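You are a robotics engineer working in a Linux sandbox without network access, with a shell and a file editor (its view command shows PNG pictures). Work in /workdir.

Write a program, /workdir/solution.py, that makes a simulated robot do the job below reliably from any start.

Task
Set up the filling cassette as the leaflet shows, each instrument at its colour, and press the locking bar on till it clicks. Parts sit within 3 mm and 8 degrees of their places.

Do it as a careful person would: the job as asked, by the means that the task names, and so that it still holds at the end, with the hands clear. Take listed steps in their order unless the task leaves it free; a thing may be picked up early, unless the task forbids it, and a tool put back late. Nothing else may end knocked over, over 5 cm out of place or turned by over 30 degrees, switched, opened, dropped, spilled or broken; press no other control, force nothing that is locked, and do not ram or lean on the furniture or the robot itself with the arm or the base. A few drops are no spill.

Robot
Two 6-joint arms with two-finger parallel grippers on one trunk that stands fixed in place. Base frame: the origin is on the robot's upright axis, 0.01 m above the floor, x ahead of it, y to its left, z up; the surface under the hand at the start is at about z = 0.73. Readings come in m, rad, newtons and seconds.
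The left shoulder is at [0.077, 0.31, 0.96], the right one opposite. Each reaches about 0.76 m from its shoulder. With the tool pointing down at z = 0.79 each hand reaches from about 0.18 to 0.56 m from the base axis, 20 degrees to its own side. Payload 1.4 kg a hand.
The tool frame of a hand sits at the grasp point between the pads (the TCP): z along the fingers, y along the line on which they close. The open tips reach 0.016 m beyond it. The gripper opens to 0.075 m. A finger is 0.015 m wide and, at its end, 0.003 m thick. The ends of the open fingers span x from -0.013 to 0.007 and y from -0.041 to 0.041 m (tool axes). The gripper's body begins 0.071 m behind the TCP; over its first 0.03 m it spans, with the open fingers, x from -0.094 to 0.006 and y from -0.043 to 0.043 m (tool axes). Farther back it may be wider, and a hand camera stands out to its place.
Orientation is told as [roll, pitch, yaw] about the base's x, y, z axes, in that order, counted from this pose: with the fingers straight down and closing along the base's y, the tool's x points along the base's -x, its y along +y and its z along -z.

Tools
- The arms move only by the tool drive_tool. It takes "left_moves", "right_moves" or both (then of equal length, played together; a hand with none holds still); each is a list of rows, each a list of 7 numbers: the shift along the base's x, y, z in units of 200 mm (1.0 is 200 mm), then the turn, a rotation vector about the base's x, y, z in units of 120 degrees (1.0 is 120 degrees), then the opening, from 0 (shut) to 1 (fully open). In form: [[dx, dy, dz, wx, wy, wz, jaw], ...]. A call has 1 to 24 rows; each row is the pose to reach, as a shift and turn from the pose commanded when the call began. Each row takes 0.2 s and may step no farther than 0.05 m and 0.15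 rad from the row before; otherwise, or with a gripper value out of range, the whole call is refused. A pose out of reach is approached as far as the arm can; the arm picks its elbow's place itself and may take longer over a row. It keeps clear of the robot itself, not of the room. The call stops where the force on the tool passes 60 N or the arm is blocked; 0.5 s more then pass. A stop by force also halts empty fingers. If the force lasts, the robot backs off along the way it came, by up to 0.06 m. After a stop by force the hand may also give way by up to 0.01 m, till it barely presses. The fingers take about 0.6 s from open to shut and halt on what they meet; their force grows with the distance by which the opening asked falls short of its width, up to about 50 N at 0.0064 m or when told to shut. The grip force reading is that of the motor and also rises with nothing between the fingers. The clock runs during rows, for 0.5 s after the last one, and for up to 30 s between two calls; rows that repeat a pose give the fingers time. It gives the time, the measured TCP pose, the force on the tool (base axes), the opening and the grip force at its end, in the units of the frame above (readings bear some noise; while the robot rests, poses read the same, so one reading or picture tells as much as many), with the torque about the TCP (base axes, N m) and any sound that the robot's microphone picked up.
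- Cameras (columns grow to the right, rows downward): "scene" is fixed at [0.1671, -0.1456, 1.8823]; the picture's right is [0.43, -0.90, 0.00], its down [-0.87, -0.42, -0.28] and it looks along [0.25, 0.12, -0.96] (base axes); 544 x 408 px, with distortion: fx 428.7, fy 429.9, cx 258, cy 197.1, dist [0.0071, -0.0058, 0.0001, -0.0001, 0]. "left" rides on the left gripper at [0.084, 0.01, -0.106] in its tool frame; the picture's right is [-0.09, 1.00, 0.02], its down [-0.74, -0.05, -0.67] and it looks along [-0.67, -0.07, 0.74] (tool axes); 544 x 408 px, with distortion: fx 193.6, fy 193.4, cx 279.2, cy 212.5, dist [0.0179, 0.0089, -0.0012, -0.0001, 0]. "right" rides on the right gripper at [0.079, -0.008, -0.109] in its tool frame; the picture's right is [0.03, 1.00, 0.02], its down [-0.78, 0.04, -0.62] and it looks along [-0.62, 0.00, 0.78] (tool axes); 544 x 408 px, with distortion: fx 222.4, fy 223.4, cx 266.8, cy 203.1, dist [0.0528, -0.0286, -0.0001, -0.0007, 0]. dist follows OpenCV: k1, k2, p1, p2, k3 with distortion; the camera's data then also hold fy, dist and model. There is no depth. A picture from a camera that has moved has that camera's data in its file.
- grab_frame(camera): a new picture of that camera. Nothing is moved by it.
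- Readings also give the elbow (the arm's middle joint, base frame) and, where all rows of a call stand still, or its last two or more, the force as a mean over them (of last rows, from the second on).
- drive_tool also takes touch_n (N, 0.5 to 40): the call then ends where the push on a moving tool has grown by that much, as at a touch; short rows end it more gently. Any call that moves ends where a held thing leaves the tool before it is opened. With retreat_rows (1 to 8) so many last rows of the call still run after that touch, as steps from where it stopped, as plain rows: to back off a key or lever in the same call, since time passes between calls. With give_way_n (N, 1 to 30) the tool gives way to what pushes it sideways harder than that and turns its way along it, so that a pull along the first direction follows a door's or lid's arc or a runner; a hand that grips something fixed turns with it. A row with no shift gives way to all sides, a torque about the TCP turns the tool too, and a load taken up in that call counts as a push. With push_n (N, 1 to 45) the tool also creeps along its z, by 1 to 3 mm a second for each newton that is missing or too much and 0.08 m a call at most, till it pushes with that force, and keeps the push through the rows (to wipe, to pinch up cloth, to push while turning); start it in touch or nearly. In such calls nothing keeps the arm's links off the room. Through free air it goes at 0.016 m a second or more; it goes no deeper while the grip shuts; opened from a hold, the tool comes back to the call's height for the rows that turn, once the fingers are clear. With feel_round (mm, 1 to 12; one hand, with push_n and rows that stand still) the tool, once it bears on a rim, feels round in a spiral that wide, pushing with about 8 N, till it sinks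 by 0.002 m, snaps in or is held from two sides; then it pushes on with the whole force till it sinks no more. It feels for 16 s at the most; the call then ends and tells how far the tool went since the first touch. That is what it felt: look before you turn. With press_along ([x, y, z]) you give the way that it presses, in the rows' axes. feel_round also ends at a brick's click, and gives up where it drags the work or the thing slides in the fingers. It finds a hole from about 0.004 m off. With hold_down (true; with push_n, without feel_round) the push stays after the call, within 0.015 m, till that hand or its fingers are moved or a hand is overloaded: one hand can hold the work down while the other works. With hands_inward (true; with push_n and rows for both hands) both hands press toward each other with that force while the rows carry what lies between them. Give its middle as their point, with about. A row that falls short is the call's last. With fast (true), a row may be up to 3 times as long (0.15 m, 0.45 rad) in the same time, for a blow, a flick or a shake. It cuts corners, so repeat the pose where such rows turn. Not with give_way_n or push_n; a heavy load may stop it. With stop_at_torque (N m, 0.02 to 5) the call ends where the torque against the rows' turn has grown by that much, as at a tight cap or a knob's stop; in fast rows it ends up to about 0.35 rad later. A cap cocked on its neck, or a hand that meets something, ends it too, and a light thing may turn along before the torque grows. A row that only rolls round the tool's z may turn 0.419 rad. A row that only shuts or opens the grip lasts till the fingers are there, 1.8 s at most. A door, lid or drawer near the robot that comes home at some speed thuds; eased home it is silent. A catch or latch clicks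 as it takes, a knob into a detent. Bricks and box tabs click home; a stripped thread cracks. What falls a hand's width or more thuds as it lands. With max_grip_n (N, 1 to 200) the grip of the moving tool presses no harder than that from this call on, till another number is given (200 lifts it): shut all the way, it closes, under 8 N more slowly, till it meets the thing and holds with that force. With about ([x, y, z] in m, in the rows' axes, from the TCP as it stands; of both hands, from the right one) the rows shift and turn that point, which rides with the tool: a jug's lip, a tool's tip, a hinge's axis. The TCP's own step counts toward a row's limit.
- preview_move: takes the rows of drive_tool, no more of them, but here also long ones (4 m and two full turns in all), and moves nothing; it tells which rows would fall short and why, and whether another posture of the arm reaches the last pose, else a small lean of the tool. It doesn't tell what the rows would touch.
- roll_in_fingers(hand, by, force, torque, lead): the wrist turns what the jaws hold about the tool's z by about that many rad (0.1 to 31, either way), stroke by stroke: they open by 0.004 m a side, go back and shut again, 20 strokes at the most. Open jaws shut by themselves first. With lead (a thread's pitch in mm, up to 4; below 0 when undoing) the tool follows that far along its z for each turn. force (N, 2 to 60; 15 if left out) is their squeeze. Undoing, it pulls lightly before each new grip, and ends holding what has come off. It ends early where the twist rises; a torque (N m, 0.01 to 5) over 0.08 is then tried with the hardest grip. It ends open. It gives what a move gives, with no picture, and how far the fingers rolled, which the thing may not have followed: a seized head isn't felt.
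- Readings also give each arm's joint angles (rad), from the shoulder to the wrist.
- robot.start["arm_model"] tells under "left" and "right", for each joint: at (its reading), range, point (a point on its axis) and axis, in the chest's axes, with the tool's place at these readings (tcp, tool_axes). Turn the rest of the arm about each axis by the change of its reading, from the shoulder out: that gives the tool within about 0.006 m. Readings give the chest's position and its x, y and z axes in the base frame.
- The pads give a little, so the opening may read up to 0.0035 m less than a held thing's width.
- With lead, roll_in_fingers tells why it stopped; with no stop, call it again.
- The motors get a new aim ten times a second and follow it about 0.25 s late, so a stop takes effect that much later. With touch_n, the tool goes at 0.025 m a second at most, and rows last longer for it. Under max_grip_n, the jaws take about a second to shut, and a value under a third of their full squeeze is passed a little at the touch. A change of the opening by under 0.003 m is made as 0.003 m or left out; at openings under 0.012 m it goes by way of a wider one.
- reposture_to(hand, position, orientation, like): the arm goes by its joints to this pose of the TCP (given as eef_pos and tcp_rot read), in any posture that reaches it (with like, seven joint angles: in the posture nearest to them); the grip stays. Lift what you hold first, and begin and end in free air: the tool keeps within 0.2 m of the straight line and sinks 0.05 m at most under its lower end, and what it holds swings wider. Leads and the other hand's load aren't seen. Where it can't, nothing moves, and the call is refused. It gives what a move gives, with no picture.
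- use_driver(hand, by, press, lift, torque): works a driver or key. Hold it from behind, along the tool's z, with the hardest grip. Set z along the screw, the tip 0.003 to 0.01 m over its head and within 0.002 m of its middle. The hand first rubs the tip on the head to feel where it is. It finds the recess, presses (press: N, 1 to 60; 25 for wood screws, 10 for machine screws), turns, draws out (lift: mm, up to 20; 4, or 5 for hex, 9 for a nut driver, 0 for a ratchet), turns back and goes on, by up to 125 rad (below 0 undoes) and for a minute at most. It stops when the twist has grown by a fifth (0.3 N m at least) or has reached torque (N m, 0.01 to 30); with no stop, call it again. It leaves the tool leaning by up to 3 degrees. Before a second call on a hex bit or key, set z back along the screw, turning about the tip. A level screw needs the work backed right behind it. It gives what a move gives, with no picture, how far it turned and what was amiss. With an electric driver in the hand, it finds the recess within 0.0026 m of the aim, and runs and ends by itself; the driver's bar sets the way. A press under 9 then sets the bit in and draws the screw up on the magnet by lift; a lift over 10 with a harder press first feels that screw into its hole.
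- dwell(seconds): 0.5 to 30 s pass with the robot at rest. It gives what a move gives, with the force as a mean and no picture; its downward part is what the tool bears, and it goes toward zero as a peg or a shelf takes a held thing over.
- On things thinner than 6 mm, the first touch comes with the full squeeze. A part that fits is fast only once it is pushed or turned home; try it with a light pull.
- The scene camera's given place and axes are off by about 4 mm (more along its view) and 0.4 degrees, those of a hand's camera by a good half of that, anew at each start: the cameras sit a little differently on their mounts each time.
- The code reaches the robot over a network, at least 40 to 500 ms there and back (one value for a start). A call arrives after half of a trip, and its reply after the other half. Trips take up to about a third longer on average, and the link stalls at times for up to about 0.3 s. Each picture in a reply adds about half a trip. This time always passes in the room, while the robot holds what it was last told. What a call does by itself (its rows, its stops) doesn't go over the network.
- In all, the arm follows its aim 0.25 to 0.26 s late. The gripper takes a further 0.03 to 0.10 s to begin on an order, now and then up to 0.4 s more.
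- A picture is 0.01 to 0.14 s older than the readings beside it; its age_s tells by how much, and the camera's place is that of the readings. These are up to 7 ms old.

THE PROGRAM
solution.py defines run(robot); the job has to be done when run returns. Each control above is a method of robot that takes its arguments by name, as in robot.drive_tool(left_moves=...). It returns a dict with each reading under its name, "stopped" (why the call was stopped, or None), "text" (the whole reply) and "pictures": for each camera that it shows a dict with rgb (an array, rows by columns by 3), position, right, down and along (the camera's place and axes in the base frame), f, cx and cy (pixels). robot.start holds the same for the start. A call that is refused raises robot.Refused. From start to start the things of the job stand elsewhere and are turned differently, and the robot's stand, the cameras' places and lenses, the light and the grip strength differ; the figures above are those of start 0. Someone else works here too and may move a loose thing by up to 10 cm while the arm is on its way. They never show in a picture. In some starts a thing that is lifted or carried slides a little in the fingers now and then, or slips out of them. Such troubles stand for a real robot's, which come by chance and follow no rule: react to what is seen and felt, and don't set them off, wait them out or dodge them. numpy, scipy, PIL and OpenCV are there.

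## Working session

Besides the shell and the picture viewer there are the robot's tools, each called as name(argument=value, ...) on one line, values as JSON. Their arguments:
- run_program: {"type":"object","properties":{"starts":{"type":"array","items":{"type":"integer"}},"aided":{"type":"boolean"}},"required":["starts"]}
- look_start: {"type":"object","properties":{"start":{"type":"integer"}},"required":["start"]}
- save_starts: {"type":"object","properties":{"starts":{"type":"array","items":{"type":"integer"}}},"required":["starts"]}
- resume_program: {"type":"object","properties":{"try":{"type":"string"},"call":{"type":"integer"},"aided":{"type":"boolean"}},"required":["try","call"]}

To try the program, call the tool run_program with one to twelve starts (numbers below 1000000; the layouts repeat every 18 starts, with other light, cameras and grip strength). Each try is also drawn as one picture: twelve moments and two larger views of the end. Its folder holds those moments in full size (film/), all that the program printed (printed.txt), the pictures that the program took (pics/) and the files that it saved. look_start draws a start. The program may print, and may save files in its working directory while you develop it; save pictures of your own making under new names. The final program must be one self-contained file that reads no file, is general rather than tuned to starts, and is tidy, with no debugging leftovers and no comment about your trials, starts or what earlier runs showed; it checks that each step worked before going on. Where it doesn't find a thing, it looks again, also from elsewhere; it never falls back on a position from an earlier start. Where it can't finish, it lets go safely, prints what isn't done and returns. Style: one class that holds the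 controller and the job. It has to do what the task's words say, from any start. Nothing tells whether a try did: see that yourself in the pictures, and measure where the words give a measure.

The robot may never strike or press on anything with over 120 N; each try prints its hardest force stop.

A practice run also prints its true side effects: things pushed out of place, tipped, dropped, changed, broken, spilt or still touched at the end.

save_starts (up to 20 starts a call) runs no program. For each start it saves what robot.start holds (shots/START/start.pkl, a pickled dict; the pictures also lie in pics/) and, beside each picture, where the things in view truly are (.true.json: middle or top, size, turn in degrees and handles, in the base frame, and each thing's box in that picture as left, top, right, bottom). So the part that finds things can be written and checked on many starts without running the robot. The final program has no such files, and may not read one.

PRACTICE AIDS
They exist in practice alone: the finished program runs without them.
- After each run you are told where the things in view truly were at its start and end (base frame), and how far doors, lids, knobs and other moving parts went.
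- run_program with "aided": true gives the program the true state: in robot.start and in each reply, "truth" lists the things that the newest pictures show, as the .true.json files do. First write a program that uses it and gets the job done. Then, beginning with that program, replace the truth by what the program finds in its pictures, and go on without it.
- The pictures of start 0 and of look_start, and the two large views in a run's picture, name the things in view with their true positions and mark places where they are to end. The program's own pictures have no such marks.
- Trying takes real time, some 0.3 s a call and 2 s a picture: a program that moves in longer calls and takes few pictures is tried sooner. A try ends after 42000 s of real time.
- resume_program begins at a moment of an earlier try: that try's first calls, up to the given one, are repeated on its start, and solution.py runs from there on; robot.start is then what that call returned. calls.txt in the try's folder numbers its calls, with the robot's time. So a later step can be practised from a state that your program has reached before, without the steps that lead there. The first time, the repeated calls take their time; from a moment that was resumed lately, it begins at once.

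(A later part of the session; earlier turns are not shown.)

View /workdir/v/a.png

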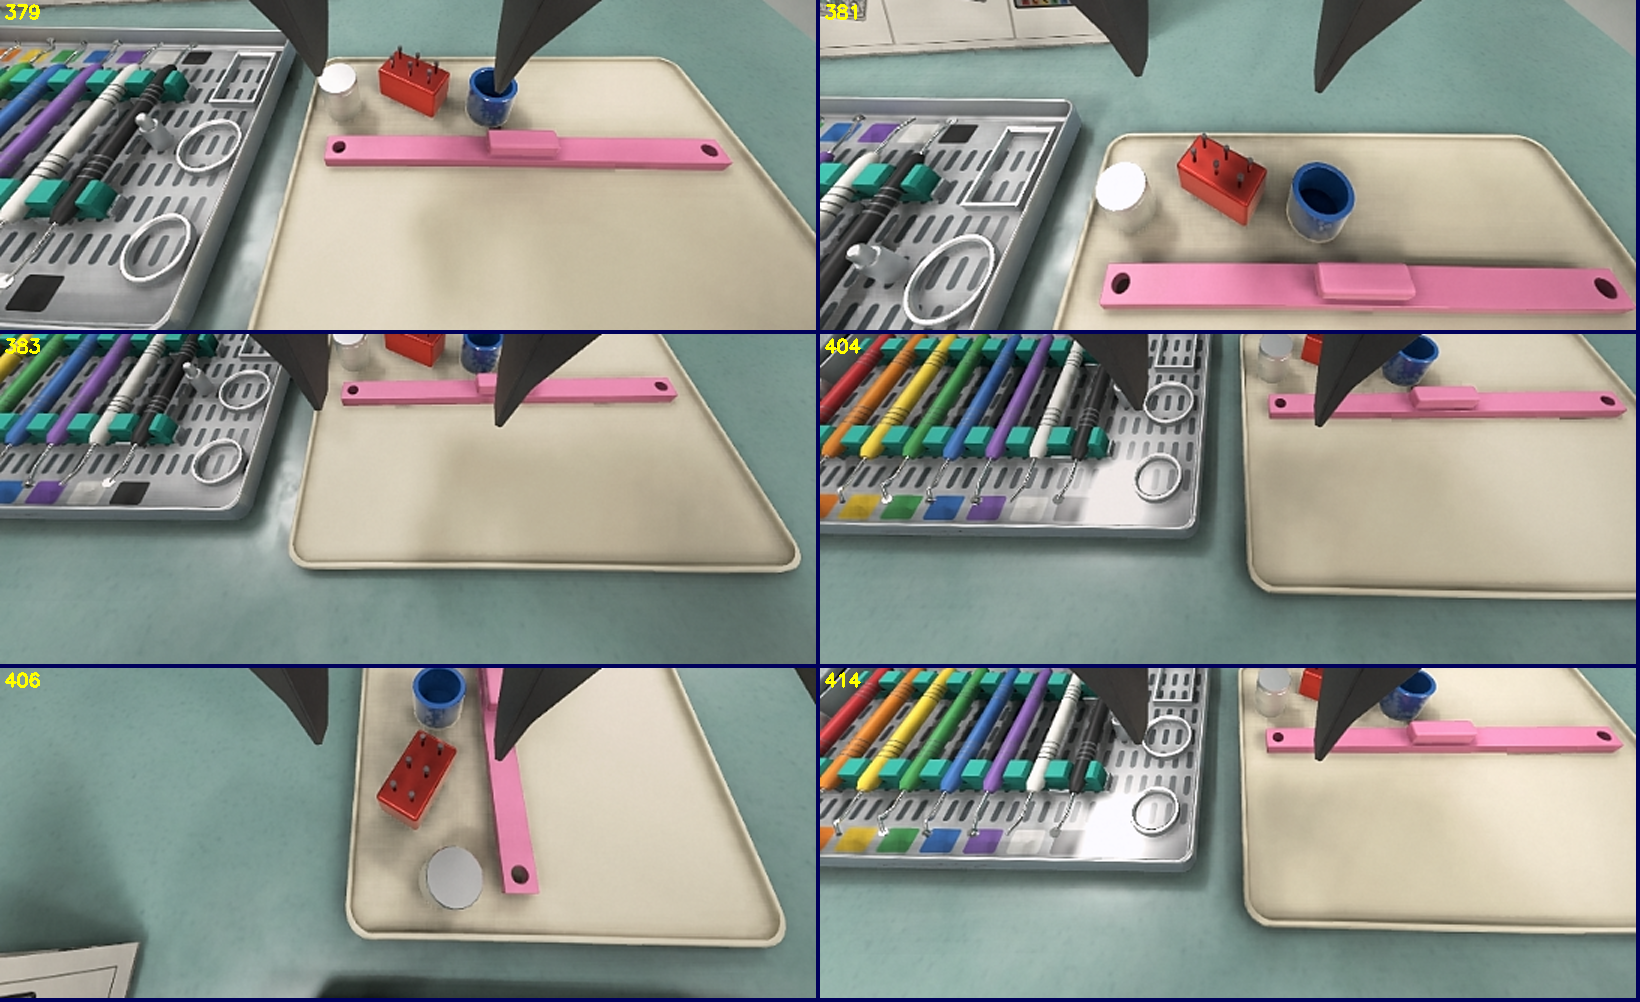

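```bash
cd /workdir && cat build.sh && wc -l src/*.py && cat src/3b_job.py
```

```text
#!/bin/bash
cd /workdir
cat src/*.py dev/base.py > job.py
if [ -n "$1" ]; then cat job.py $(for t in "$@"; do echo dev/$t.py; done) > solution.py; else cat src/*.py | grep -v '#dev$' > solution.py; fi
python3 -m py_compile solution.py
   165 src/1a_geo.py
   187 src/1b_shapes.py
   211 src/2a_vis.py
   358 src/2b_parts.py
    76 src/2c_plan.py
   240 src/3a_job.py
   381 src/3b_job.py
   361 src/3c_job.py
  1979 total

    # ------------------------------------------------------------ keeping track of things

    def seat(self, part):
        return self.cassette @ pose(part.place * self.unit) @ turn("z", part.yaw)

    def solids(self, part, T=None):
        return [apply(part.pose if T is None else T, solid * self.unit) for solid in part.kind.solids]

    def foot(self, part, T):
        return apply(T, part.kind.shape.corners * self.unit)[:, 2].min()

    def others(self, part=None):
        return [other for other in self.parts if other is not part and other.pose is not None]

    def screens(self, part):
        """Everything that may hide some of this part."""
        return self.others(part) + [Record(pose=self.cassette, kind=PATTERN.kind)]

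    def over_cassette(self, T):
        return (abs((inv(self.cassette) @ T)[:2, 3]) < OUTLINE * self.unit).all()

    def offset(self, part, T, goal):
        """The largest distance, sideways and in height, of the part's ends from where they should be."""
        points = part.kind.ends * self.unit
        error = min((apply(T @ option, points) - apply(goal, points) for option in part.turns[:2]), key=norm)
        return norm(error[:, :2], axis=1).max(), abs(error[:, 2]).max()

    def move_cassette(self, found):
        """Takes a new pose for the cassette and for all that lies in it."""
        held = [arm.held for arm in self.arms.values()]
        for part in self.others():
            if self.over_cassette(part.pose) and not any(part is other for other in held):
                part.pose = found @ inv(self.cassette) @ part.pose
        self.cassette = found

    def sight_cassette(self, view):
        """Measures the cassette's pose anew, as this hand in this posture sees it."""
        level = self.levelled(self.cassette, self.table + FLOOR_HEIGHT * self.unit)
        for guess, shift in ((self.cassette, 0.0025), (level, 0.002), (level, 0.005)):
            found = track_cassette(view, guess, shift, self.unit, self.others())
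            log('    cassette', None if found is None else difference(found, self.cassette) * 1e3)  #dev
            if found is not None:
                return self.move_cassette(found)
        self.astray = True
        raise RuntimeError("the cassette is not where it was")

    def regain_cassette(self):
        """Finds the cassette after it has been moved."""
        hand = HANDS[int(self.cassette[1, 3] + self.chance.normal(0, 0.05) > 0)]
        self.park(HANDS[hand == HANDS[0]])
        self.arms[hand].jaw = 1.0
        self.move_cassette(self.levelled(self.find_cassette(hand)[1], self.table + FLOOR_HEIGHT * self.unit))
        self.astray = False

    def at_rest(self, part, T, limit=0.03):
        """The pose with a tilt under the limit taken out; an instrument's roll is taken as none."""
        if part.kind is HANDLE:
            slope = np.arcsin(T[2, 0]) if abs(T[2, 0]) > limit else 0.0
            return pose(T[:3, 3], rot(UP * np.arctan2(T[1, 0], T[0, 0])) @ rot(-ACROSS * slope))
        index = abs(T[2, :3]).argmax()
        lean = np.cross(T[:3, index] * np.sign(T[2, index]), UP)
        middle = pose(part.kind.shape.points.mean(0) * self.unit)
        return nudged(T @ middle, np.r_[0, 0, 0, lean]) @ inv(middle) if norm(lean) < limit else T

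    def grounded(self, view, part, T):
        """The pose, drawn toward the camera till the part does not reach into the cassette's floor or the table."""
        floor = self.cassette if self.over_cassette(T) else pose(UP * (self.table - 0.5 * MM))
        sight = view.camera[:3, 3] - T[:3, 3]
        return pose(sight / sight[2] * max(-self.foot(part, inv(floor) @ T), 0)) @ T

    def fit(self, view, part, guess, frame, spread):
        """A fit of a lying part, with what its outline leaves open settled by other signs; or None."""
        fit = fit_part(view, part, guess, frame, spread, self.unit, self.screens(part))
        if fit and part.kind is STAND:
            fit.pose = by_the_burs(view, fit.pose, self.unit)
        if fit and len(part.turns) > 2:
            fit.pose = right_way_round(view, part, fit.pose, self.unit)
        if fit and part.kind.long:
            shift = by_the_ends(view, part, fit.pose, self.unit) @ inv(fit.pose)
            if norm(shift[:3, 3]) > 4 * MM:
                other = fit_part(view, part, shift @ fit.pose, shift @ frame, spread, self.unit, self.screens(part))
                fit = max(fit, other, key=merit)
        log_fit(view, part, guess, fit)  #dev
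        return fit

    def refit(self, view, part, guess, shift, depth, tilt=0.005, ease=0.0):
        """A convincing fit of a lying part within about this shift, depth and tilt of a guess; or None."""
        guess = self.at_rest(part, guess)
        corners = part.kind.shape.corners * self.unit
        yaw = 1e-4 if len(part.turns) > 2 and abs(guess[2, 2]) > 0.9 else min(shift / corners.max(), 0.15)
        frame = guess if part.kind is HANDLE else pose(apply(guess, corners.mean(0)))
        spread = np.diag([shift, shift, 0, 1e-4 if part.kind is HANDLE else tilt, tilt, yaw])
        eye = apply(inv(frame), view.camera[:3, 3])
        spread[2, :3] = depth * eye / norm(eye)
        fit = self.fit(view, part, guess, frame, spread)
        return fit if convincing(part, fit, ease) and not self.belied(view, part, fit.pose) else None

    def belied(self, view, part, T):
        """Whether things show that a part at this pose would hide: a rail's teeth, or the slots behind the holder."""
        if part.kind is not HOLDER:
            return part.kind is RAIL and T[2, 2] < -0.7 and teeth_show(view, T, self.unit)
        if "floor" not in view.maps:
            spread = np.diag([0.002] * 3 + [0.005] * 3)
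            view.maps["floor"] = fit_part(view, PATTERN, self.cassette, view.tool, spread, self.unit, self.others(part))
        if view.maps["floor"] is None:
            return False
        edges, eye = view.maps["floor"].edges, apply(inv(T), view.camera[:3, 3]) / self.unit
        behind = hidden(part.kind.shape, eye, apply(inv(T), edges.points) / self.unit) * edges.weights
        return behind @ agreement(*match_edges(view, edges)) > 0.34 * (behind.sum() + 6)

    def locate(self, view, part, just_seen=False):
        """Measures the pose of a lying part from close by. Unless it was just seen, it may also lie in another way."""
        shift, ease = (0.0015, 0.13) if just_seen else (0.004, 0.03)
        before, level = part.pose, self.at_rest(part, part.pose, 0.7)
        depth = 0.0015 + 1.5 * shift
        fits = [self.refit(view, part, level, shift, depth, ease=ease)]
        if not fits[0] or fits[0].edge < 0.6 or not np.allclose(level, self.at_rest(part, before)):
            fits += [self.refit(view, part, level, 2 * shift, depth),
                     self.refit(view, part, before, shift, depth, 30 * shift, ease)]
            if not just_seen and any(fits) and part.kind is not HANDLE:
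                fits.append(self.detect(view, part, before[:2, 3], True, 0.04))
        best = fits[np.argmax([merit(fit) - 0.05 * rank for rank, fit in enumerate(fits)])]
        if best is None:
            part.last, part.pose = before if part.last is None else part.last, None
            raise RuntimeError(f"the {part.name} is not where it was")
        if len(part.turns) > 2 and best.pose[:2, 2] @ before[:2, 2] < -0.4:
            best.pose = right_way_round(view, part, end_for_end(part, best.pose, self.unit), self.unit)
        part.last = part.pose = self.grounded(view, part, best.pose)

    def judge(self, view, part, leeway):
        """Looks whether a part is in its seat; it counts as seated within the leeway of its place."""
        seat = self.seat(part)
        spreads = [np.diag([0.002, 0.0015, rise, 15 * rise, 15 * rise, 0.015]) for rise in (0.00005, 0.003)]
        fit, loose = (self.fit(view, part, seat, seat, spread) for spread in spreads)
        inside = convincing(part, fit) and (abs((inv(seat) @ fit.pose)[:3, 3]) < [0.007, 0.003, 0.003]).all()
        if inside and loose and loose.edge > fit.edge + 0.06:
            inside = self.offset(part, loose.pose, seat)[1] < 0.0035
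        part.seated = inside and norm((inv(seat) @ fit.pose)[:2, 3] * [1, part.kind is not HANDLE]) < leeway
        log('  JUDGE', view.n, part.name, part.seated, fit and untwist(inv(seat) @ fit.pose)[:3] * 1e3, fit and '%.2f' % fit.edge)  #dev
        if inside:
            part.pose = fit.pose
        return inside

    def detect(self, view, part, around, thorough, radius=0.4):
        """The best fit of a part within a radius of a place, or None; if thorough, also a toppled or doubtful one."""
        best, lead = None, -np.inf
        levels = [16, 3, 30][:2 + thorough] if part.kind is HANDLE else [5, 22][:1 + (thorough and part.kind.long)]
        heights = self.table + np.array(levels) * self.unit
        starts = [T for rest in part.kind.rests[:None if thorough or part.kind.long else 1] for height in heights
                  for T in part_candidates(view, part, rest, np.r_[around, height], self.unit)]
        for T in starts:
            away = norm(T[:2, 3] - around)
            for tilt in (0.005, 0.15)[:1 + thorough] if away < radius else ():
                fit = self.refit(view, part, T, 0.004 if part.kind.long else 0.0055, 0.004 + 0.03 * tilt, tilt)
                if fit and fit.share > 0.5 and self.possible(part, fit.pose):
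                    score = credit(view, part, fit, self.unit) - 0.7 * tilt
                    score -= 0.1 * sum(norm((fit.pose - mirage)[:2, 3]) < 0.025 for mirage in part.mirages)
                    if score > -0.2 * thorough and score - away > lead:
                        best, lead = fit, score - away
        return best if best and (thorough or best.share > 0.7) else None

    def possible(self, part, T):
        """Whether a part could lie at this pose: about on the table, within reach, and not where another part is."""
        middle = apply(T, part.kind.shape.corners.mean(0) * self.unit)
        for other in self.others(part):
            corners, own = other.kind.shape.corners, apply(inv(other.pose), middle) / self.unit
            margin = 10 if other.colour == part.colour or not (part.kind.long or other.kind.long) else 2
            if (abs(own - np.clip(own, corners.min(0), corners.max(0)))).sum() < margin:
                return False
        reach = min(norm((middle - shoulder(hand))[:2]) for hand in HANDS)
        return reach < 0.72 and -0.008 < self.foot(part, T) - self.table < 0.04

    def adopt(self, view, part, fit):
        """Takes a fit as the part's pose. The mirror counts as found only when it shows at which end its head is."""
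        part.pose = fit and self.grounded(view, part, self.at_rest(part, fit.pose))
        if fit and len(part.turns) == 1:
            lead = mirror_lead(view, part.pose, self.unit)
            lead += 0 if part.last is None else 0.06 * part.pose[:3, 0] @ part.last[:3, 0]
            log('    mirror', lead)  #dev
            part.pose = None if abs(lead) < 0.04 else part.pose @ turn("z", 0 if lead > 0 else 180)
        if part.pose is not None: log('  found', view.n, part.name, part.pose[:3, 3] * 1e3, part.pose[2, :3])  #dev

    def look_at(self, aim, away, heading=0):
        """A picture of a place on the table by the hand that gets there best; None if neither does."""
        poses, costs = [], []
        for yaw in range(-90, 91, 15):
            for pitch in range(-20, 31, 10):
                T = pose(aim) @ turn("z", yaw) @ turn("y", -pitch) @ DOWN
                poses.append(T @ pose(np.array([0.33, 0, -0.94]) * away - [0.08, 0, -0.11]))
                too_low = poses[-1][2, 3] < self.table + 0.08
                costs.append(abs(pitch + 5) / 20 + abs(yaw - heading) / 60 + 100 * too_low)
        costs = np.array([costs + reach_cost(hand, np.array(poses)) for hand in HANDS])
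        costs += [[norm(self.tool(hand)[:2, 3] - aim[:2])] for hand in HANDS]
        if costs.min() > 100:
            return None
        side, index = np.unravel_index(costs.argmin(), costs.shape)
        self.bring_in(HANDS[side], poses[index])
        return self.look(HANDS[side])

    def confirm(self, first, part, least):
        """Looks at a find from another side too, and keeps the pose with most credit in both, if that is enough."""
        found, heading = part.pose, np.degrees(np.arctan2(-first.tool[0, 1], first.tool[1, 1]))
        second = self.look_at(found[:3, 3], 0.19, heading - np.copysign(55, heading))
        if second:
            rival = self.detect(second, part, found[:2, 3], True, 0.04)
            pairs = []
            for T in (found, rival.pose) if rival else (found,):
                for tilt in (0.005, 0.1):
                    fit = self.refit(first, part, T, 0.003, 0.006, tilt, 0.03)
                    pairs.append((fit, self.refit(second, part, fit.pose if fit else T, 0.003, 0.006, tilt, 0.03)))
            credits = [credit(first, part, a, self.unit) + credit(second, part, b, self.unit)
                       - (10 * distance(a.pose, b.pose, 0.01) if a and b else 0.05) for a, b in pairs]
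            log('  confirm', second.n, np.round(credits, 2).tolist())  #dev
            a, b = pairs[np.argmax(credits)] if max(credits) > least else (None, None)
            self.adopt(second if b else first, part, b or a)
        part.mirages += [] if part.colour in HUES else [found]

    def search(self, part):
        """Looks where the part was last, or beside its fellows, and from there on over the table."""
        fellows = [other for other in self.parts if (other.kind is HANDLE) == (part.kind is HANDLE)]
        places = [np.array([x, y]) for x in (0.3, 0.42, 0.54) for y in np.arange(-0.54, 0.5, 0.17)]
        lost, visited = part.last is not None, []
        for count in range(16):
            near = [other.pose[:2, 3] for other in fellows if other.pose is not None and not other.seated]
            likely = self.cassette[:2, 3] + ([0, 0.3] if part.kind is HANDLE else [0.02, -0.32])
            likely = part.last[:2, 3] if lost else np.mean(near, 0) if near else likely
            fresh = [p for p in [likely + [x, 0] for x in (0, 0.07, -0.075)] + places
                     if all(norm((p - seen) * [1, 0.6]) > 0.05 for seen in visited)]
            place = min(fresh or places, key=lambda p: norm(p - likely))
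            visited.append(place)
            away = 0.27 if part.kind is HANDLE and (count or not lost) else 0.22
            view = self.look_at(np.r_[place, self.table + 0.02], away, self.chance.normal(0, 30) * (count > 1))
            log(' search', part.name, place * 1e3)  #dev
            thorough = lost or count > 2
            if view and lost:
                self.survey(view, part, place)
            for other in sorted(fellows if view else (), key=lambda fellow: fellow.colour not in HUES):
                if other.pose is None:
                    self.adopt(view, other, self.detect(view, other, place, other is part and thorough))
            if part.pose is not None and thorough:
                self.confirm(view, part, -0.2 - 0.01 * count)
            if part.pose is not None:
                return
        part.mirages = []
        raise RuntimeError(f"the {part.name} was not found")

    def survey(self, view, part, place):
        """Measures anew the loose parts that lie around a part's place."""
        for other in self.others(part):
            if not other.seated and norm(other.pose[:2, 3] - place) < 0.08:
                fit = self.refit(view, other, other.pose, 0.003, 0.005, ease=0.03)
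                if fit and fit.share > 0.5:
                    other.pose = self.at_rest(other, fit.pose)
                doubtful = not fit or other.kind is STAND and fit.edge < 0.55
                if doubtful and outline(view, other.kind.shape, other.pose, self.unit, ()).share > 0.7:
                    rival = self.detect(view, other, other.pose[:2, 3], other.colour in HUES, 0.12)
                    if merit(rival) > merit(fit) + 0.1:
                        self.adopt(view, other, rival)

    # ------------------------------------------------------------ planning

    def obstacles(self, part):
        solids = [apply(self.cassette, solid * self.unit) for solid in CASSETTE]
        return solids + [solid for other in self.others(part) for solid in self.solids(other)]

    def empty_slots(self):
        """The poses in which instruments lay in the drying tray."""
        return [T for kind, T in self.vacated if kind is HANDLE and T[2, 3] > self.table + 0.013]

    def room(self, part, T, slack=0):
        """What stands around a part at this pose, with an ample margin and a tight one, less the slack in mm."""
        foot, middle = self.foot(part, T), T[:3, 3]
        ground = min(foot, self.table + 0.007)
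        solids = [box((-1, 2), (-1, 1), (ground,))] + self.obstacles(part)
        if part.kind is HANDLE and foot > self.table + 0.009 and not self.over_cassette(T):
            slot = next((S for S in self.empty_slots() if abs((inv(S) @ T)[1, 3]) < 0.016), self.at_rest(part, T))
            solids += [apply(slot, rib * self.unit) for rib in RACK_RIBS]
        tight = cv2.erode(relief(middle, solids, MM), None, iterations=2 * slack) - slack * MM
        return Record(middle=middle, reliefs=[np.maximum(tight, ground), relief(middle, solids, 4.5 * MM)])

    def best_move(self, part, start, goals, boldness=0.0):
        """The best hand, grip and end pose for carrying a part from a start to one place; or None."""
        tools, widths, costs = grips(part.kind, start, self.unit)
        costs = costs + boldness * self.chance.random(len(costs))
        ends = goals[:, None] @ tools
        total = np.array([costs + reach_cost(hand, start @ tools) + reach_cost(hand, ends) for hand in HANDS])
        total += lean_cost(start @ tools) + lean_cost(ends)
        usable = np.isfinite(total).any((0, 1))
        if not usable.any():
            return None
        room = self.room(part, start, self.slack)
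        for play, cost in ((PLAY, 0), (PLAY / 2, 3)):
            crowded = cost + crowding(room, start @ tools[usable], widths[usable] + 2 * play)
            if np.isfinite(crowded).any():
                break
        total[..., usable] += crowded
        h, t, g = np.unravel_index(np.argsort(total, None)[:1500], total.shape)
        total = total[h, t, g] + crowding(self.room(part, goals[0]), ends[t, g], widths[g] + 2 * PLAY)
        i = total.argmin()
        move = Record(hand=HANDS[h[i]], grip=tools[g[i]], width=widths[g[i]], opening=widths[g[i]] + 2 * play,
                      goal=goals[t[i]], cost=total[i])
        return move if np.isfinite(move.cost) else None

    def stopovers(self, part):
        """Free places where a part can be set down in order to take it anew."""
        size = part.kind.shape.corners.max()
        spots = [T for kind, T in self.vacated if (kind is HANDLE) == (part.kind is HANDLE)
                 and kind.shape.corners.max() > 0.7 * size]
        if not part.kind.long:
            spots += [T @ pose(ALONG * x) for kind, T in self.vacated if kind is RAIL for x in (-0.06, 0.06)]
        if part.kind is RAIL and abs(part.pose[2, 2]) < 0.7:
            spots += [self.cassette @ pose(np.array([x, 0, 19]) * self.unit) @ turn("z", 90) for x in (-76, -24, 54)]
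        if part.kind is RAIL and part.pose[2, 2] < 0.7:
            spots += [self.cassette @ pose(np.array([-24, y, 0]) * self.unit) for y in (-19, 19)]
        if part.kind is HANDLE:
            spots += [self.seat(other) for other in self.parts if other.kind is HANDLE]
            spots += [self.cassette @ pose(np.array([-24, 0, 5]) * self.unit)]
        elif not self.over_cassette(part.pose):
            spots += [self.upright(part, part.pose)]
        points = (part.kind.shape.points[::7] * [1, 0.8, 0] + [0, 0, 3]) * self.unit
        solids = self.obstacles(part)
        return [T for T in spots if intrusion(relief(T[:3, 3], solids, 0.2 * MM), T[:3, 3], apply(T, points)) < 0]

    def upright(self, part, T):
        """The pose in which a part would stand where it lies."""
        return self.levelled(T, self.foot(part, T))

    def tipped_up(self, part, lying, spot):
        """Poses over a spot from which a part that lay so, let go, falls a quarter turn nearer to upright."""
        R, poses = lying[:3, :3], []
        axis = np.cross(R[:, 2], UP) if R[2, 2] > -0.7 else R[:, 0]
        angle = np.arccos(R[2, 2]) if R[2, 2] > -0.7 else np.pi / 2
        standing = rot(axis / norm(axis) * angle) @ R
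        heading = np.arctan2(spot[1, 0], spot[0, 0]) - np.arctan2(standing[1, 0], standing[0, 0])
        falls_easily = part.kind is BAR or part.kind is RAIL and R[2, 2] < -0.7
        for yaw in heading + np.radians((0, 180) if part.kind.long else range(0, 360, 30)):
            for tilt in np.radians([25, 35, 42] if falls_easily else [23, 28, 31] if part.kind.long else [12, 24]):
                T = pose(spot[:3, 3], rot(UP * yaw) @ rot(axis / norm(axis) * (angle - tilt)) @ R)
                poses.append(raised(T, spot[2, 3] - self.foot(part, T)))
        return np.array(poses)

    def laid_ready(self, part, spot):
        """Poses on a spot in which a toppled part lies as now: if long, along it, else with its top to the robot."""
        lying = resting(part.kind, pose(R=self.at_rest(part, part.pose, 0.5)[:3, :3]), self.unit)
        axis, wanted = (lying[:, 0], spot[:, 0]) if part.kind.long else (lying[:, 2], -ALONG)
        angle = np.degrees(np.arctan2(wanted[1], wanted[0]) - np.arctan2(axis[1], axis[0]))
        yaws = (0, 180) if part.kind.long else range(-80, 81, 32)
        return np.array([pose(spot[:3, 3]) @ turn("z", angle + yaw) @ lying for yaw in yaws])

    def relaying(self, part, spots, boldness):
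        """The move that lays a toppled part where it can best be tipped up; or None."""
        moves = []
        for spot in spots:
            for goal in self.laid_ready(part, spot):
                move = self.best_move(part, part.pose, goal[None], boldness)
                if move and distance(goal, part.pose, 0.05) > 0.015:
                    then = self.best_move(part, goal, self.tipped_up(part, goal, spot))
                    move.cost += then.cost if then else 20
                    moves.append(move)
        return min(moves, key=lambda option: option.cost, default=None)

    def plan(self, part, boldness):
        """The next move that brings the part to its seat, or nearer to it; or None."""
        seats = self.seat(part) @ np.array(part.turns)
        toppled = part.kind is not HANDLE and part.pose[2, 2] < 0.7
        best = final = self.best_move(part, part.pose, seats, boldness)
        spots = self.stopovers(part) if best is None or best.cost > 4.5 else []
        for spot in spots:
            goals = self.tipped_up(part, part.pose, spot) if toppled else spot @ np.array(part.kind.turns)
            first = self.best_move(part, part.pose, goals, boldness)
            second = first and self.best_move(part, spot if toppled else first.goal, seats)
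            if second and (best is None or first.cost + second.cost + 2 < best.cost):
                best = first
                best.cost += second.cost + 2
        if toppled and best is None:
            best = self.relaying(part, spots, boldness)
        if best:
            best.final, best.guided = best is final, self.over_cassette(best.goal)
            best.relative = inv(self.cassette) @ best.goal
        return best
```

```bash
cd /workdir && cat src/3c_job.py
```

```text
    # ------------------------------------------------------------ taking

    def near_seat(self, part):
        return max(self.offset(part, part.pose, self.seat(part))) < 0.008

    def approach(self, part, boldness):
        """Brings a hand over the part and measures it there; gives the move."""
        for _ in range(3):
            move = self.plan(part, boldness)
            if move is None:
                self.make_room(part)
                self.slack = min(self.slack + 1, 4)
                raise RuntimeError(f"no grip brings the {part.name} to its place")
            log('PLAN', self.robot.n, part.name, move.hand, angles(part.pose @ move.grip), '>', angles(move.goal @ move.grip), 'cost %.1f' % move.cost, apply(move.grip, PAD) * 1e3, '' if move.final else move.goal[:3, 3] * 1e3)  #dev
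            planned = part.pose @ move.grip
            self.bring_in(move.hand, raised(planned, 0.055))
            view = self.look(move.hand)
            if self.over_cassette(part.pose):
                self.sight_cassette(view)
            move.inside = self.near_seat(part) and self.judge(view, part, 0)
            if not move.inside:
                self.locate(view, part)
            self.survey(view, part, part.pose[:2, 3])
            grasp = part.pose @ move.grip
            crowded = crowding(self.room(part, part.pose, self.slack), grasp[None], np.array([move.opening]))
            if distance(grasp, planned, 0.05) < 0.01 and np.isfinite(crowded):
                return move
        raise RuntimeError(f"the {part.name} could not be measured")

    def gaps(self, part, T, half):
        """The ways from a part's points to a level rectangle with these half sides."""
        points = apply(inv(T) @ part.pose, part.kind.shape.points * self.unit)[:, :2]
        return (np.clip(points, -half * self.unit, half * self.unit) - points) @ T[:3, :2].T

    def make_room(self, part):
        """Draws the cassette or the drying tray a little away from a part that lies against it."""
        empty = self.empty_slots()
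        racked = [other for other in self.others(part) if other.kind is HANDLE and not self.over_cassette(other.pose)]
        options = [(WALL, self.gaps(part, self.cassette, OUTLINE))]
        options += [(RIB, self.gaps(part, T, RACK_OUTLINE)) for T in empty + [other.pose for other in racked]]
        fixture, gaps = min(options, key=lambda pair: norm(pair[1].mean(0)) + self.dragged.count(pair[0].name) // 2)
        if self.over_cassette(part.pose) or norm(gaps, axis=1).min() > 0.02 or norm(gaps.mean(0)) < MM:
            return
        if fixture is WALL:
            walls = [self.cassette @ pose(ACROSS * y * self.unit) for y in (-93, 93)]
            change = self.drag(WALL, walls, gaps.mean(0))
            return self.move_cassette(change @ self.cassette)
        change = self.drag(RIB, empty, gaps.mean(0))
        self.vacated = [(kind, change @ T if kind is HANDLE else T) for kind, T in self.vacated]
        for other in racked:
            other.pose = change @ other.pose

    def drag(self, fixture, places, way):
        """Grips a wall or a rib at the best of these places, and draws it a little this way; gives the shift."""
        change = pose(way * [1, 1, 0] / norm(way[:2]) * 0.014)
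        moves = [move for T in places if (move := self.best_move(fixture, T, (change @ T)[None]))]
        if not moves or self.dragged.count(fixture.name) > 1:
            return np.eye(4)
        move = min(moves, key=lambda option: option.cost)
        hand, grip = move.hand, inv(change @ self.cassette) @ move.goal @ move.grip
        log('ROOM', self.robot.n, fixture.name, hand, angles(self.cassette @ grip), change[:3, 3] * 1e3)  #dev
        self.bring_in(hand, raised(self.cassette @ grip, 0.035))
        if fixture is WALL:
            self.sight_cassette(self.look(hand))
        self.set_jaw(hand, move.opening)
        if not self.close_on(hand, self.cassette @ grip, 0.016):
            return np.eye(4)
        self.dragged.append(fixture.name)
        start = self.tool(hand)
        for _ in range(9):
            if norm((self.tool(hand) - start)[:2, 3]) < 0.013:
                self.shift(hand, 0.35 * untwist(change))
        self.steer(hand, self.tool(hand), 0)
        log('  dragged', difference(self.tool(hand), start) * 1e3, self.gap(hand), self.reply[hand + '_contact_force']); self.look(hand)  #dev
        return pose((self.tool(hand) - start)[:3, 3] * [1, 1, 0])

    def close_on(self, hand, grasp, above):
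        """Lowers the open fingers from this height to a grasp, and shuts them; tells whether they got there."""
        self.settle(hand, raised(grasp, above), 0.001)
        self.sink(hand, raised(grasp, 0.0005))
        if self.reply[hand + "_contact_force"][2] < 20:
            self.settle(hand, grasp, 0.0009)
        log('   at grasp', difference(self.tool(hand), grasp) * 1e3)  #dev
        arrived = self.tool(hand)[2, 3] < grasp[2, 3] + 0.003
        if arrived:
            self.set_jaw(hand, 0, max_grip_n=GRIP_FORCE)
        return arrived

    def pick(self, part, move):
        hand, planned = move.hand, part.pose @ move.grip
        self.set_jaw(hand, move.opening)
        tip = apply(planned, gripper_points(move.width))[:, 2].min()
        above = np.vstack(self.solids(part))[:, 2].max() - tip + 0.005
        self.move(hand, raised(planned, above + 0.002), step=0.015)
        if move.inside:
            self.sight_cassette(self.look(hand))
        else:
            self.locate(self.look(hand), part, just_seen=True)
        grasp = part.pose @ move.grip
        if distance(grasp, planned, 0.04) > 0.0075:
            raise RuntimeError(f"the {part.name} has moved")
        if not self.close_on(hand, grasp, above):
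            self.let_go(hand)
            self.make_room(part)
            raise RuntimeError("the fingers met something on their way down")
        log('   gap %.1f' % ((self.gap(hand) - move.width) * 1e3), self.reply[hand + '_grip_force'])  #dev
        if abs(self.gap(hand) - move.width + MM) > 3.5 * MM:
            raise RuntimeError(f"the {part.name} is not in the fingers")
        view = self.look(hand)
        if move.inside:
            self.sight_cassette(view)
        part.last, part.mirages, self.slack = part.pose, [], 0
        self.take_hold(view, part, move.grip)
        if not self.over_cassette(part.last) and not any(norm(T - part.last) < 0.02 for _, T in self.vacated):
            self.vacated.append((part.kind, self.at_rest(part, part.last) if part.kind is HANDLE
                                 else self.upright(part, part.last)))

    def fit_held(self, view, slide, pivot):
        """A fit of the held part, which may have slid and turned in the fingers by about this much; or None."""
        arm = self.arms[view.name]
        part, guess = arm.held, view.tool @ arm.anchor
        spread = np.diag([slide, 0.3 * min(slide, 0.002), slide, 0.01, pivot, 0.01])
        fit = fit_part(view, part, guess, view.tool @ pose(PAD), spread, self.unit, self.screens(part))
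        log_fit(view, part, guess, fit)  #dev
        return fit if convincing(part, fit) else None

    def take_hold(self, view, part, grip):
        """Notes how a part sits in the fingers. A rail shrinks in the grip, so its distance stays as it was."""
        arm = self.arms[view.name]
        hold = inv(view.tool) @ part.pose
        hold = pose(-ACROSS * apply(hold @ grip, PAD)[1]) @ hold
        arm.held, arm.anchor, arm.lifted = part, hold, False
        for slide in (0.003 if part.kind is RAIL else 0.002, 0.001):
            fit = self.fit_held(view, slide, 0.05 if part.kind is RAIL else 0.017)
            arm.anchor = inv(view.tool) @ fit.pose if fit else arm.anchor
        sight = (PAD - arm.mount[:3, 3]) / norm(PAD - arm.mount[:3, 3])
        farther = sight @ (apply(hold @ grip, PAD) - apply(arm.anchor @ grip, PAD))
        arm.bias = pose(sight * (farther if part.kind is RAIL else part.kind.looms * MM))
        arm.hold = arm.bias @ arm.anchor

    def sight_held(self, view):
        """Measures how the part sits in the fingers. The farther it seems to have slid, the better that must fit."""
        arm = self.arms[view.name]
        best = self.fit_held(view, 0.0008, 0.017)
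        for slide in (0.003, 0.009):
            fit = self.fit_held(view, slide, 25 * slide)
            if fit and (not best or fit.edge > best.edge + 0.05):
                slid = max(self.offset(arm.held, fit.pose, view.tool @ arm.anchor))
                if merit(fit) - 15 * min(slid, 0.015) > max(merit(best) + 0.07, 0.6):
                    best, arm.anchor = fit, inv(view.tool) @ fit.pose
                    log('   SLID', view.n)  #dev
        arm.hold = arm.bias @ (inv(view.tool) @ best.pose if best else arm.anchor)
        arm.held.pose = view.tool @ arm.hold

    # ------------------------------------------------------------ setting down

    def carry(self, hand, goal, height):
        """Takes the held part to this height over a goal, just clear of everything; higher if it may tip."""
        arm = self.arms[hand]
        part, here, there = arm.held, self.tool(hand), goal @ inv(arm.hold)
        lever = norm((apply(part.pose, part.kind.shape.corners.mean(0) * self.unit) - apply(here, PAD))[:2])
        top = max(solid[:, 2].max() for solid in self.obstacles(part)) + np.clip(1.8 * lever, 0.012, 0.04)
        load = np.vstack(self.solids(part, arm.hold) + gripper_hulls(self.gap(hand)))
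        up, down = (max(top - apply(T, load)[:, 2].min(), 0.014, least) for T, least in ((here, 0), (there, height)))
        arm.lifted = True
        self.move(hand, raised(here, 0.012), step=0.006)
        self.move(hand, raised(here, up), raised(there, down), raised(there, height), step=0.025)

    def measure(self, move):
        """Sees the held part and the cassette in one picture, and from that the pose that the part is to end in."""
        part = self.arms[move.hand].held
        if self.gap(move.hand) < 0.5 * move.width:
            raise RuntimeError(f"the {part.name} has slipped out")
        view = self.look(move.hand)
        self.sight_held(view)
        if move.guided:
            self.sight_cassette(view)
            move.goal = self.cassette @ move.relative
        if len(part.turns) > 2 and move.goal[2, 2] > 0.999:
            spin = inv(move.goal) @ part.pose
            move.goal = move.goal @ pose(R=rot(UP * np.arctan2(spin[1, 0], spin[0, 0])))
        log('   error', view.n, untwist(inv(move.goal) @ part.pose) * 1e3)  #dev

    def align(self, move, aside, tolerance):
        """Steers the held part till it hangs at this offset from its goal."""
        arm = self.arms[move.hand]
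        for count in range(4):
            sideways, vertical = self.offset(arm.held, arm.held.pose, pose(aside) @ move.goal)
            if sideways < tolerance * (1 + 0.2 * count) and vertical < 0.0028:
                return
            target = pose(aside) @ move.goal @ inv(arm.hold)
            if joints(move.hand, target)[1] < 0:
                raise RuntimeError(f"the {arm.held.name} has turned too far in the fingers")
            self.settle(move.hand, target, 0.75 * tolerance)
            self.measure(move)

    def lower(self, part, move):
        """Carries the part to its goal and lowers it; where it meets an edge, lifts it and tries a little aside."""
        hand, arm, entry = move.hand, self.arms[move.hand], part.kind.entry * self.unit
        self.carry(hand, move.goal, entry + 0.016)
        for aside in np.outer([0, 0, 1.5, -1.5, 3, -3], self.tool(hand)[:3, 0] * [MM, MM, 0]):
            self.measure(move)
            self.align(move, UP * (entry + 0.004) + aside, part.kind.aim * MM if move.guided else 2 * MM)
            self.sink(hand, pose(aside) @ move.goal @ inv(arm.hold))
            self.measure(move)
            sideways, vertical = self.offset(part, part.pose, move.goal)
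            log('   down %.1f %.1f' % (sideways * 1e3, vertical * 1e3), self.reply[hand + '_contact_force'])  #dev
            if vertical < entry - 0.0028 or self.clicked or not move.final:
                arm.lifted = False
                return
            self.shift(hand, np.r_[0, 0, entry + 0.006, 0, 0, 0])
        raise RuntimeError(f"the {part.name} does not go in")

    def put(self, part, move):
        """Sets the held part down where the move ends. One that is in its seat already need not be lifted."""
        if not (move.final and move.inside and (part.kind is HANDLE or part.kind is BAR)):
            self.lower(part, move)
        if part.kind is BAR and move.final:
            self.press(move.hand)
        elif part.kind is HANDLE and move.final:
            self.centre(move)
        self.let_go(move.hand)

    def centre(self, move):
        """Moves an instrument along its notches, just off their bottom, till it lies midway."""
        arm = self.arms[move.hand]
        for count in range(4):
            seat = self.seat(arm.held)
            along, across, high = (inv(seat) @ arm.held.pose)[:3, 3]
            if abs(along) < 0.0007 + 0.0001 * count and high < 0.003:
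                return
            self.steer(move.hand, pose(seat[:3, :3] @ [-along, -across / 2, 0.0015 - high]) @ self.tool(move.hand), 0.8)
            self.measure(move)

    def press(self, hand):
        """Pushes down, harder each time, till the click is heard; then takes the push off."""
        arm = self.arms[hand]
        self.set_jaw(hand, 0, max_grip_n=200)
        for force in (8, 18, 30, 45):
            if not self.clicked:
                self.drive(hand, [arm.command] * 8, push_n=force, press_along=[0, 0, -1])
                log('   pressed', force, self.reply[hand + '_contact_force'], difference(self.read(hand), arm.command) * 1e3)  #dev
        for depth in () if self.clicked else (0.004, 0.004, -0.008):
            self.shift(hand, np.r_[0, 0, -depth, 0, 0, 0])
            log('   pressed', 50, self.reply[hand + '_contact_force'], difference(self.read(hand), arm.command) * 1e3)  #dev
        self.drive(hand, [arm.command] * 12, push_n=2, press_along=[0, 0, -1])
        arm.doubt = 1.0
        log('   after', self.reply[hand + '_contact_force'], difference(self.read(hand), arm.command) * 1e3); self.look(hand)  #dev

    def let_go(self, hand):
        """Opens the fingers a little and lifts the hand clear."""
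        arm = self.arms[hand]
        arm.held = None
        if arm.jaw == 0:
            self.set_jaw(hand, self.gap(hand) + 2 * PLAY + MM)
        if self.tool(hand)[2, 3] < self.table + 0.07:
            self.shift(hand, np.r_[0, 0, 0.015, 0, 0, 0])
            self.move(hand, raised(self.tool(hand), 0.04))
            log('   clear', difference(self.read(hand), arm.command) * 1e3)  #dev

    def back_out(self, hand):
        """After a setback: a part that is still carried goes back where it came from, and the hand lets go."""
        arm = self.arms[hand]
        with suppress(RuntimeError):
            if arm.held and arm.lifted and self.gap(hand) > 0.004:
                self.carry(hand, arm.held.last, 0.008)
                self.shift(hand, np.r_[0, 0, -0.008, 0, 0, 0], touch_n=8)
        for _ in range(2):
            with suppress(RuntimeError):
                return self.let_go(hand)

    # ------------------------------------------------------------ the steps

    def inspect(self, place):
        """A picture from above of a place in the cassette, with the cassette measured in it."""
        aim = apply(self.cassette, np.array([place[0], place[1], 15]) * self.unit)
        view = self.look_at(aim, 0.19) or self.look_at(aim, 0.26)
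        if view is None:
            raise RuntimeError("the cassette is out of reach")
        self.sight_cassette(view)
        return view

    def attempt(self, part, boldness, leeway):
        """One move of a part toward its seat, and a look at how it sits."""
        if self.astray:
            self.regain_cassette()
        if part.pose is None:
            self.search(part)
        move = self.approach(part, boldness)
        self.clicked = False
        self.pick(part, move)
        self.put(part, move)
        part.last = part.pose
        if move.final:
            view = self.inspect(part.place)
            if not self.judge(view, part, leeway):
                self.locate(view, part)

    def install(self, part):
        """Brings a part to its seat, in as many moves as it takes."""
        count, setbacks = 0, []
        while not part.seated:
            if count > 14 or len(setbacks) > 8:
                raise RuntimeError(setbacks[-1] if setbacks else f"the {part.name} does not come to sit in its place")
            try:
                self.attempt(part, 0.4 * len(setbacks), min(part.kind.leeway + 0.1 * count, 2.7) * MM)
            except RuntimeError as error:
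                log('SETBACK', self.robot.n, error)  #dev
                setbacks.append(str(error))
                for hand in HANDS:
                    self.back_out(hand)
                if part.pose is not None:
                    part.last, part.pose = part.pose, None
            if part.kind is BAR:
                part.seated = self.clicked
            count += 1

    def review(self):
        """Looks over the whole cassette: is each part still in its seat?"""
        spots = np.array([-76, 28, 110])
        for x in spots:
            if self.astray:
                self.regain_cassette()
            view = self.inspect([x, 0])
            for part in self.parts:
                if part.seated and x == spots[abs(spots - part.place[0]).argmin()]:
                    self.judge(view, part, 2.6 * MM)

    def assemble(self):
        """The leaflet's steps. The bar goes on only when all else is seen in its seat."""
        contents = self.parts[:-1]
        self.calibrate()
        for part in self.parts:
            with suppress(RuntimeError):
                if part.pose is None:
                    self.search(part)
        for _ in range(3):
            for part in contents:
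                self.install(part)
            with suppress(RuntimeError):
                self.review()
                if all(part.seated for part in contents):
                    break
        for part in self.parts:
            self.install(part)

    def run(self):
        try:
            self.assemble()
            print("The cassette is set up, and the locking bar has clicked.")
        except (RuntimeError, self.robot.Refused) as error:
            print(f"Stopped: {error}. Not done: {', '.join(part.name for part in self.parts if not part.seated)}.")
        for hand in HANDS:
            with suppress(RuntimeError, self.robot.Refused):
                self.back_out(hand)
                self.park(hand)


def run(robot):
    CassetteJob(robot).run()
```

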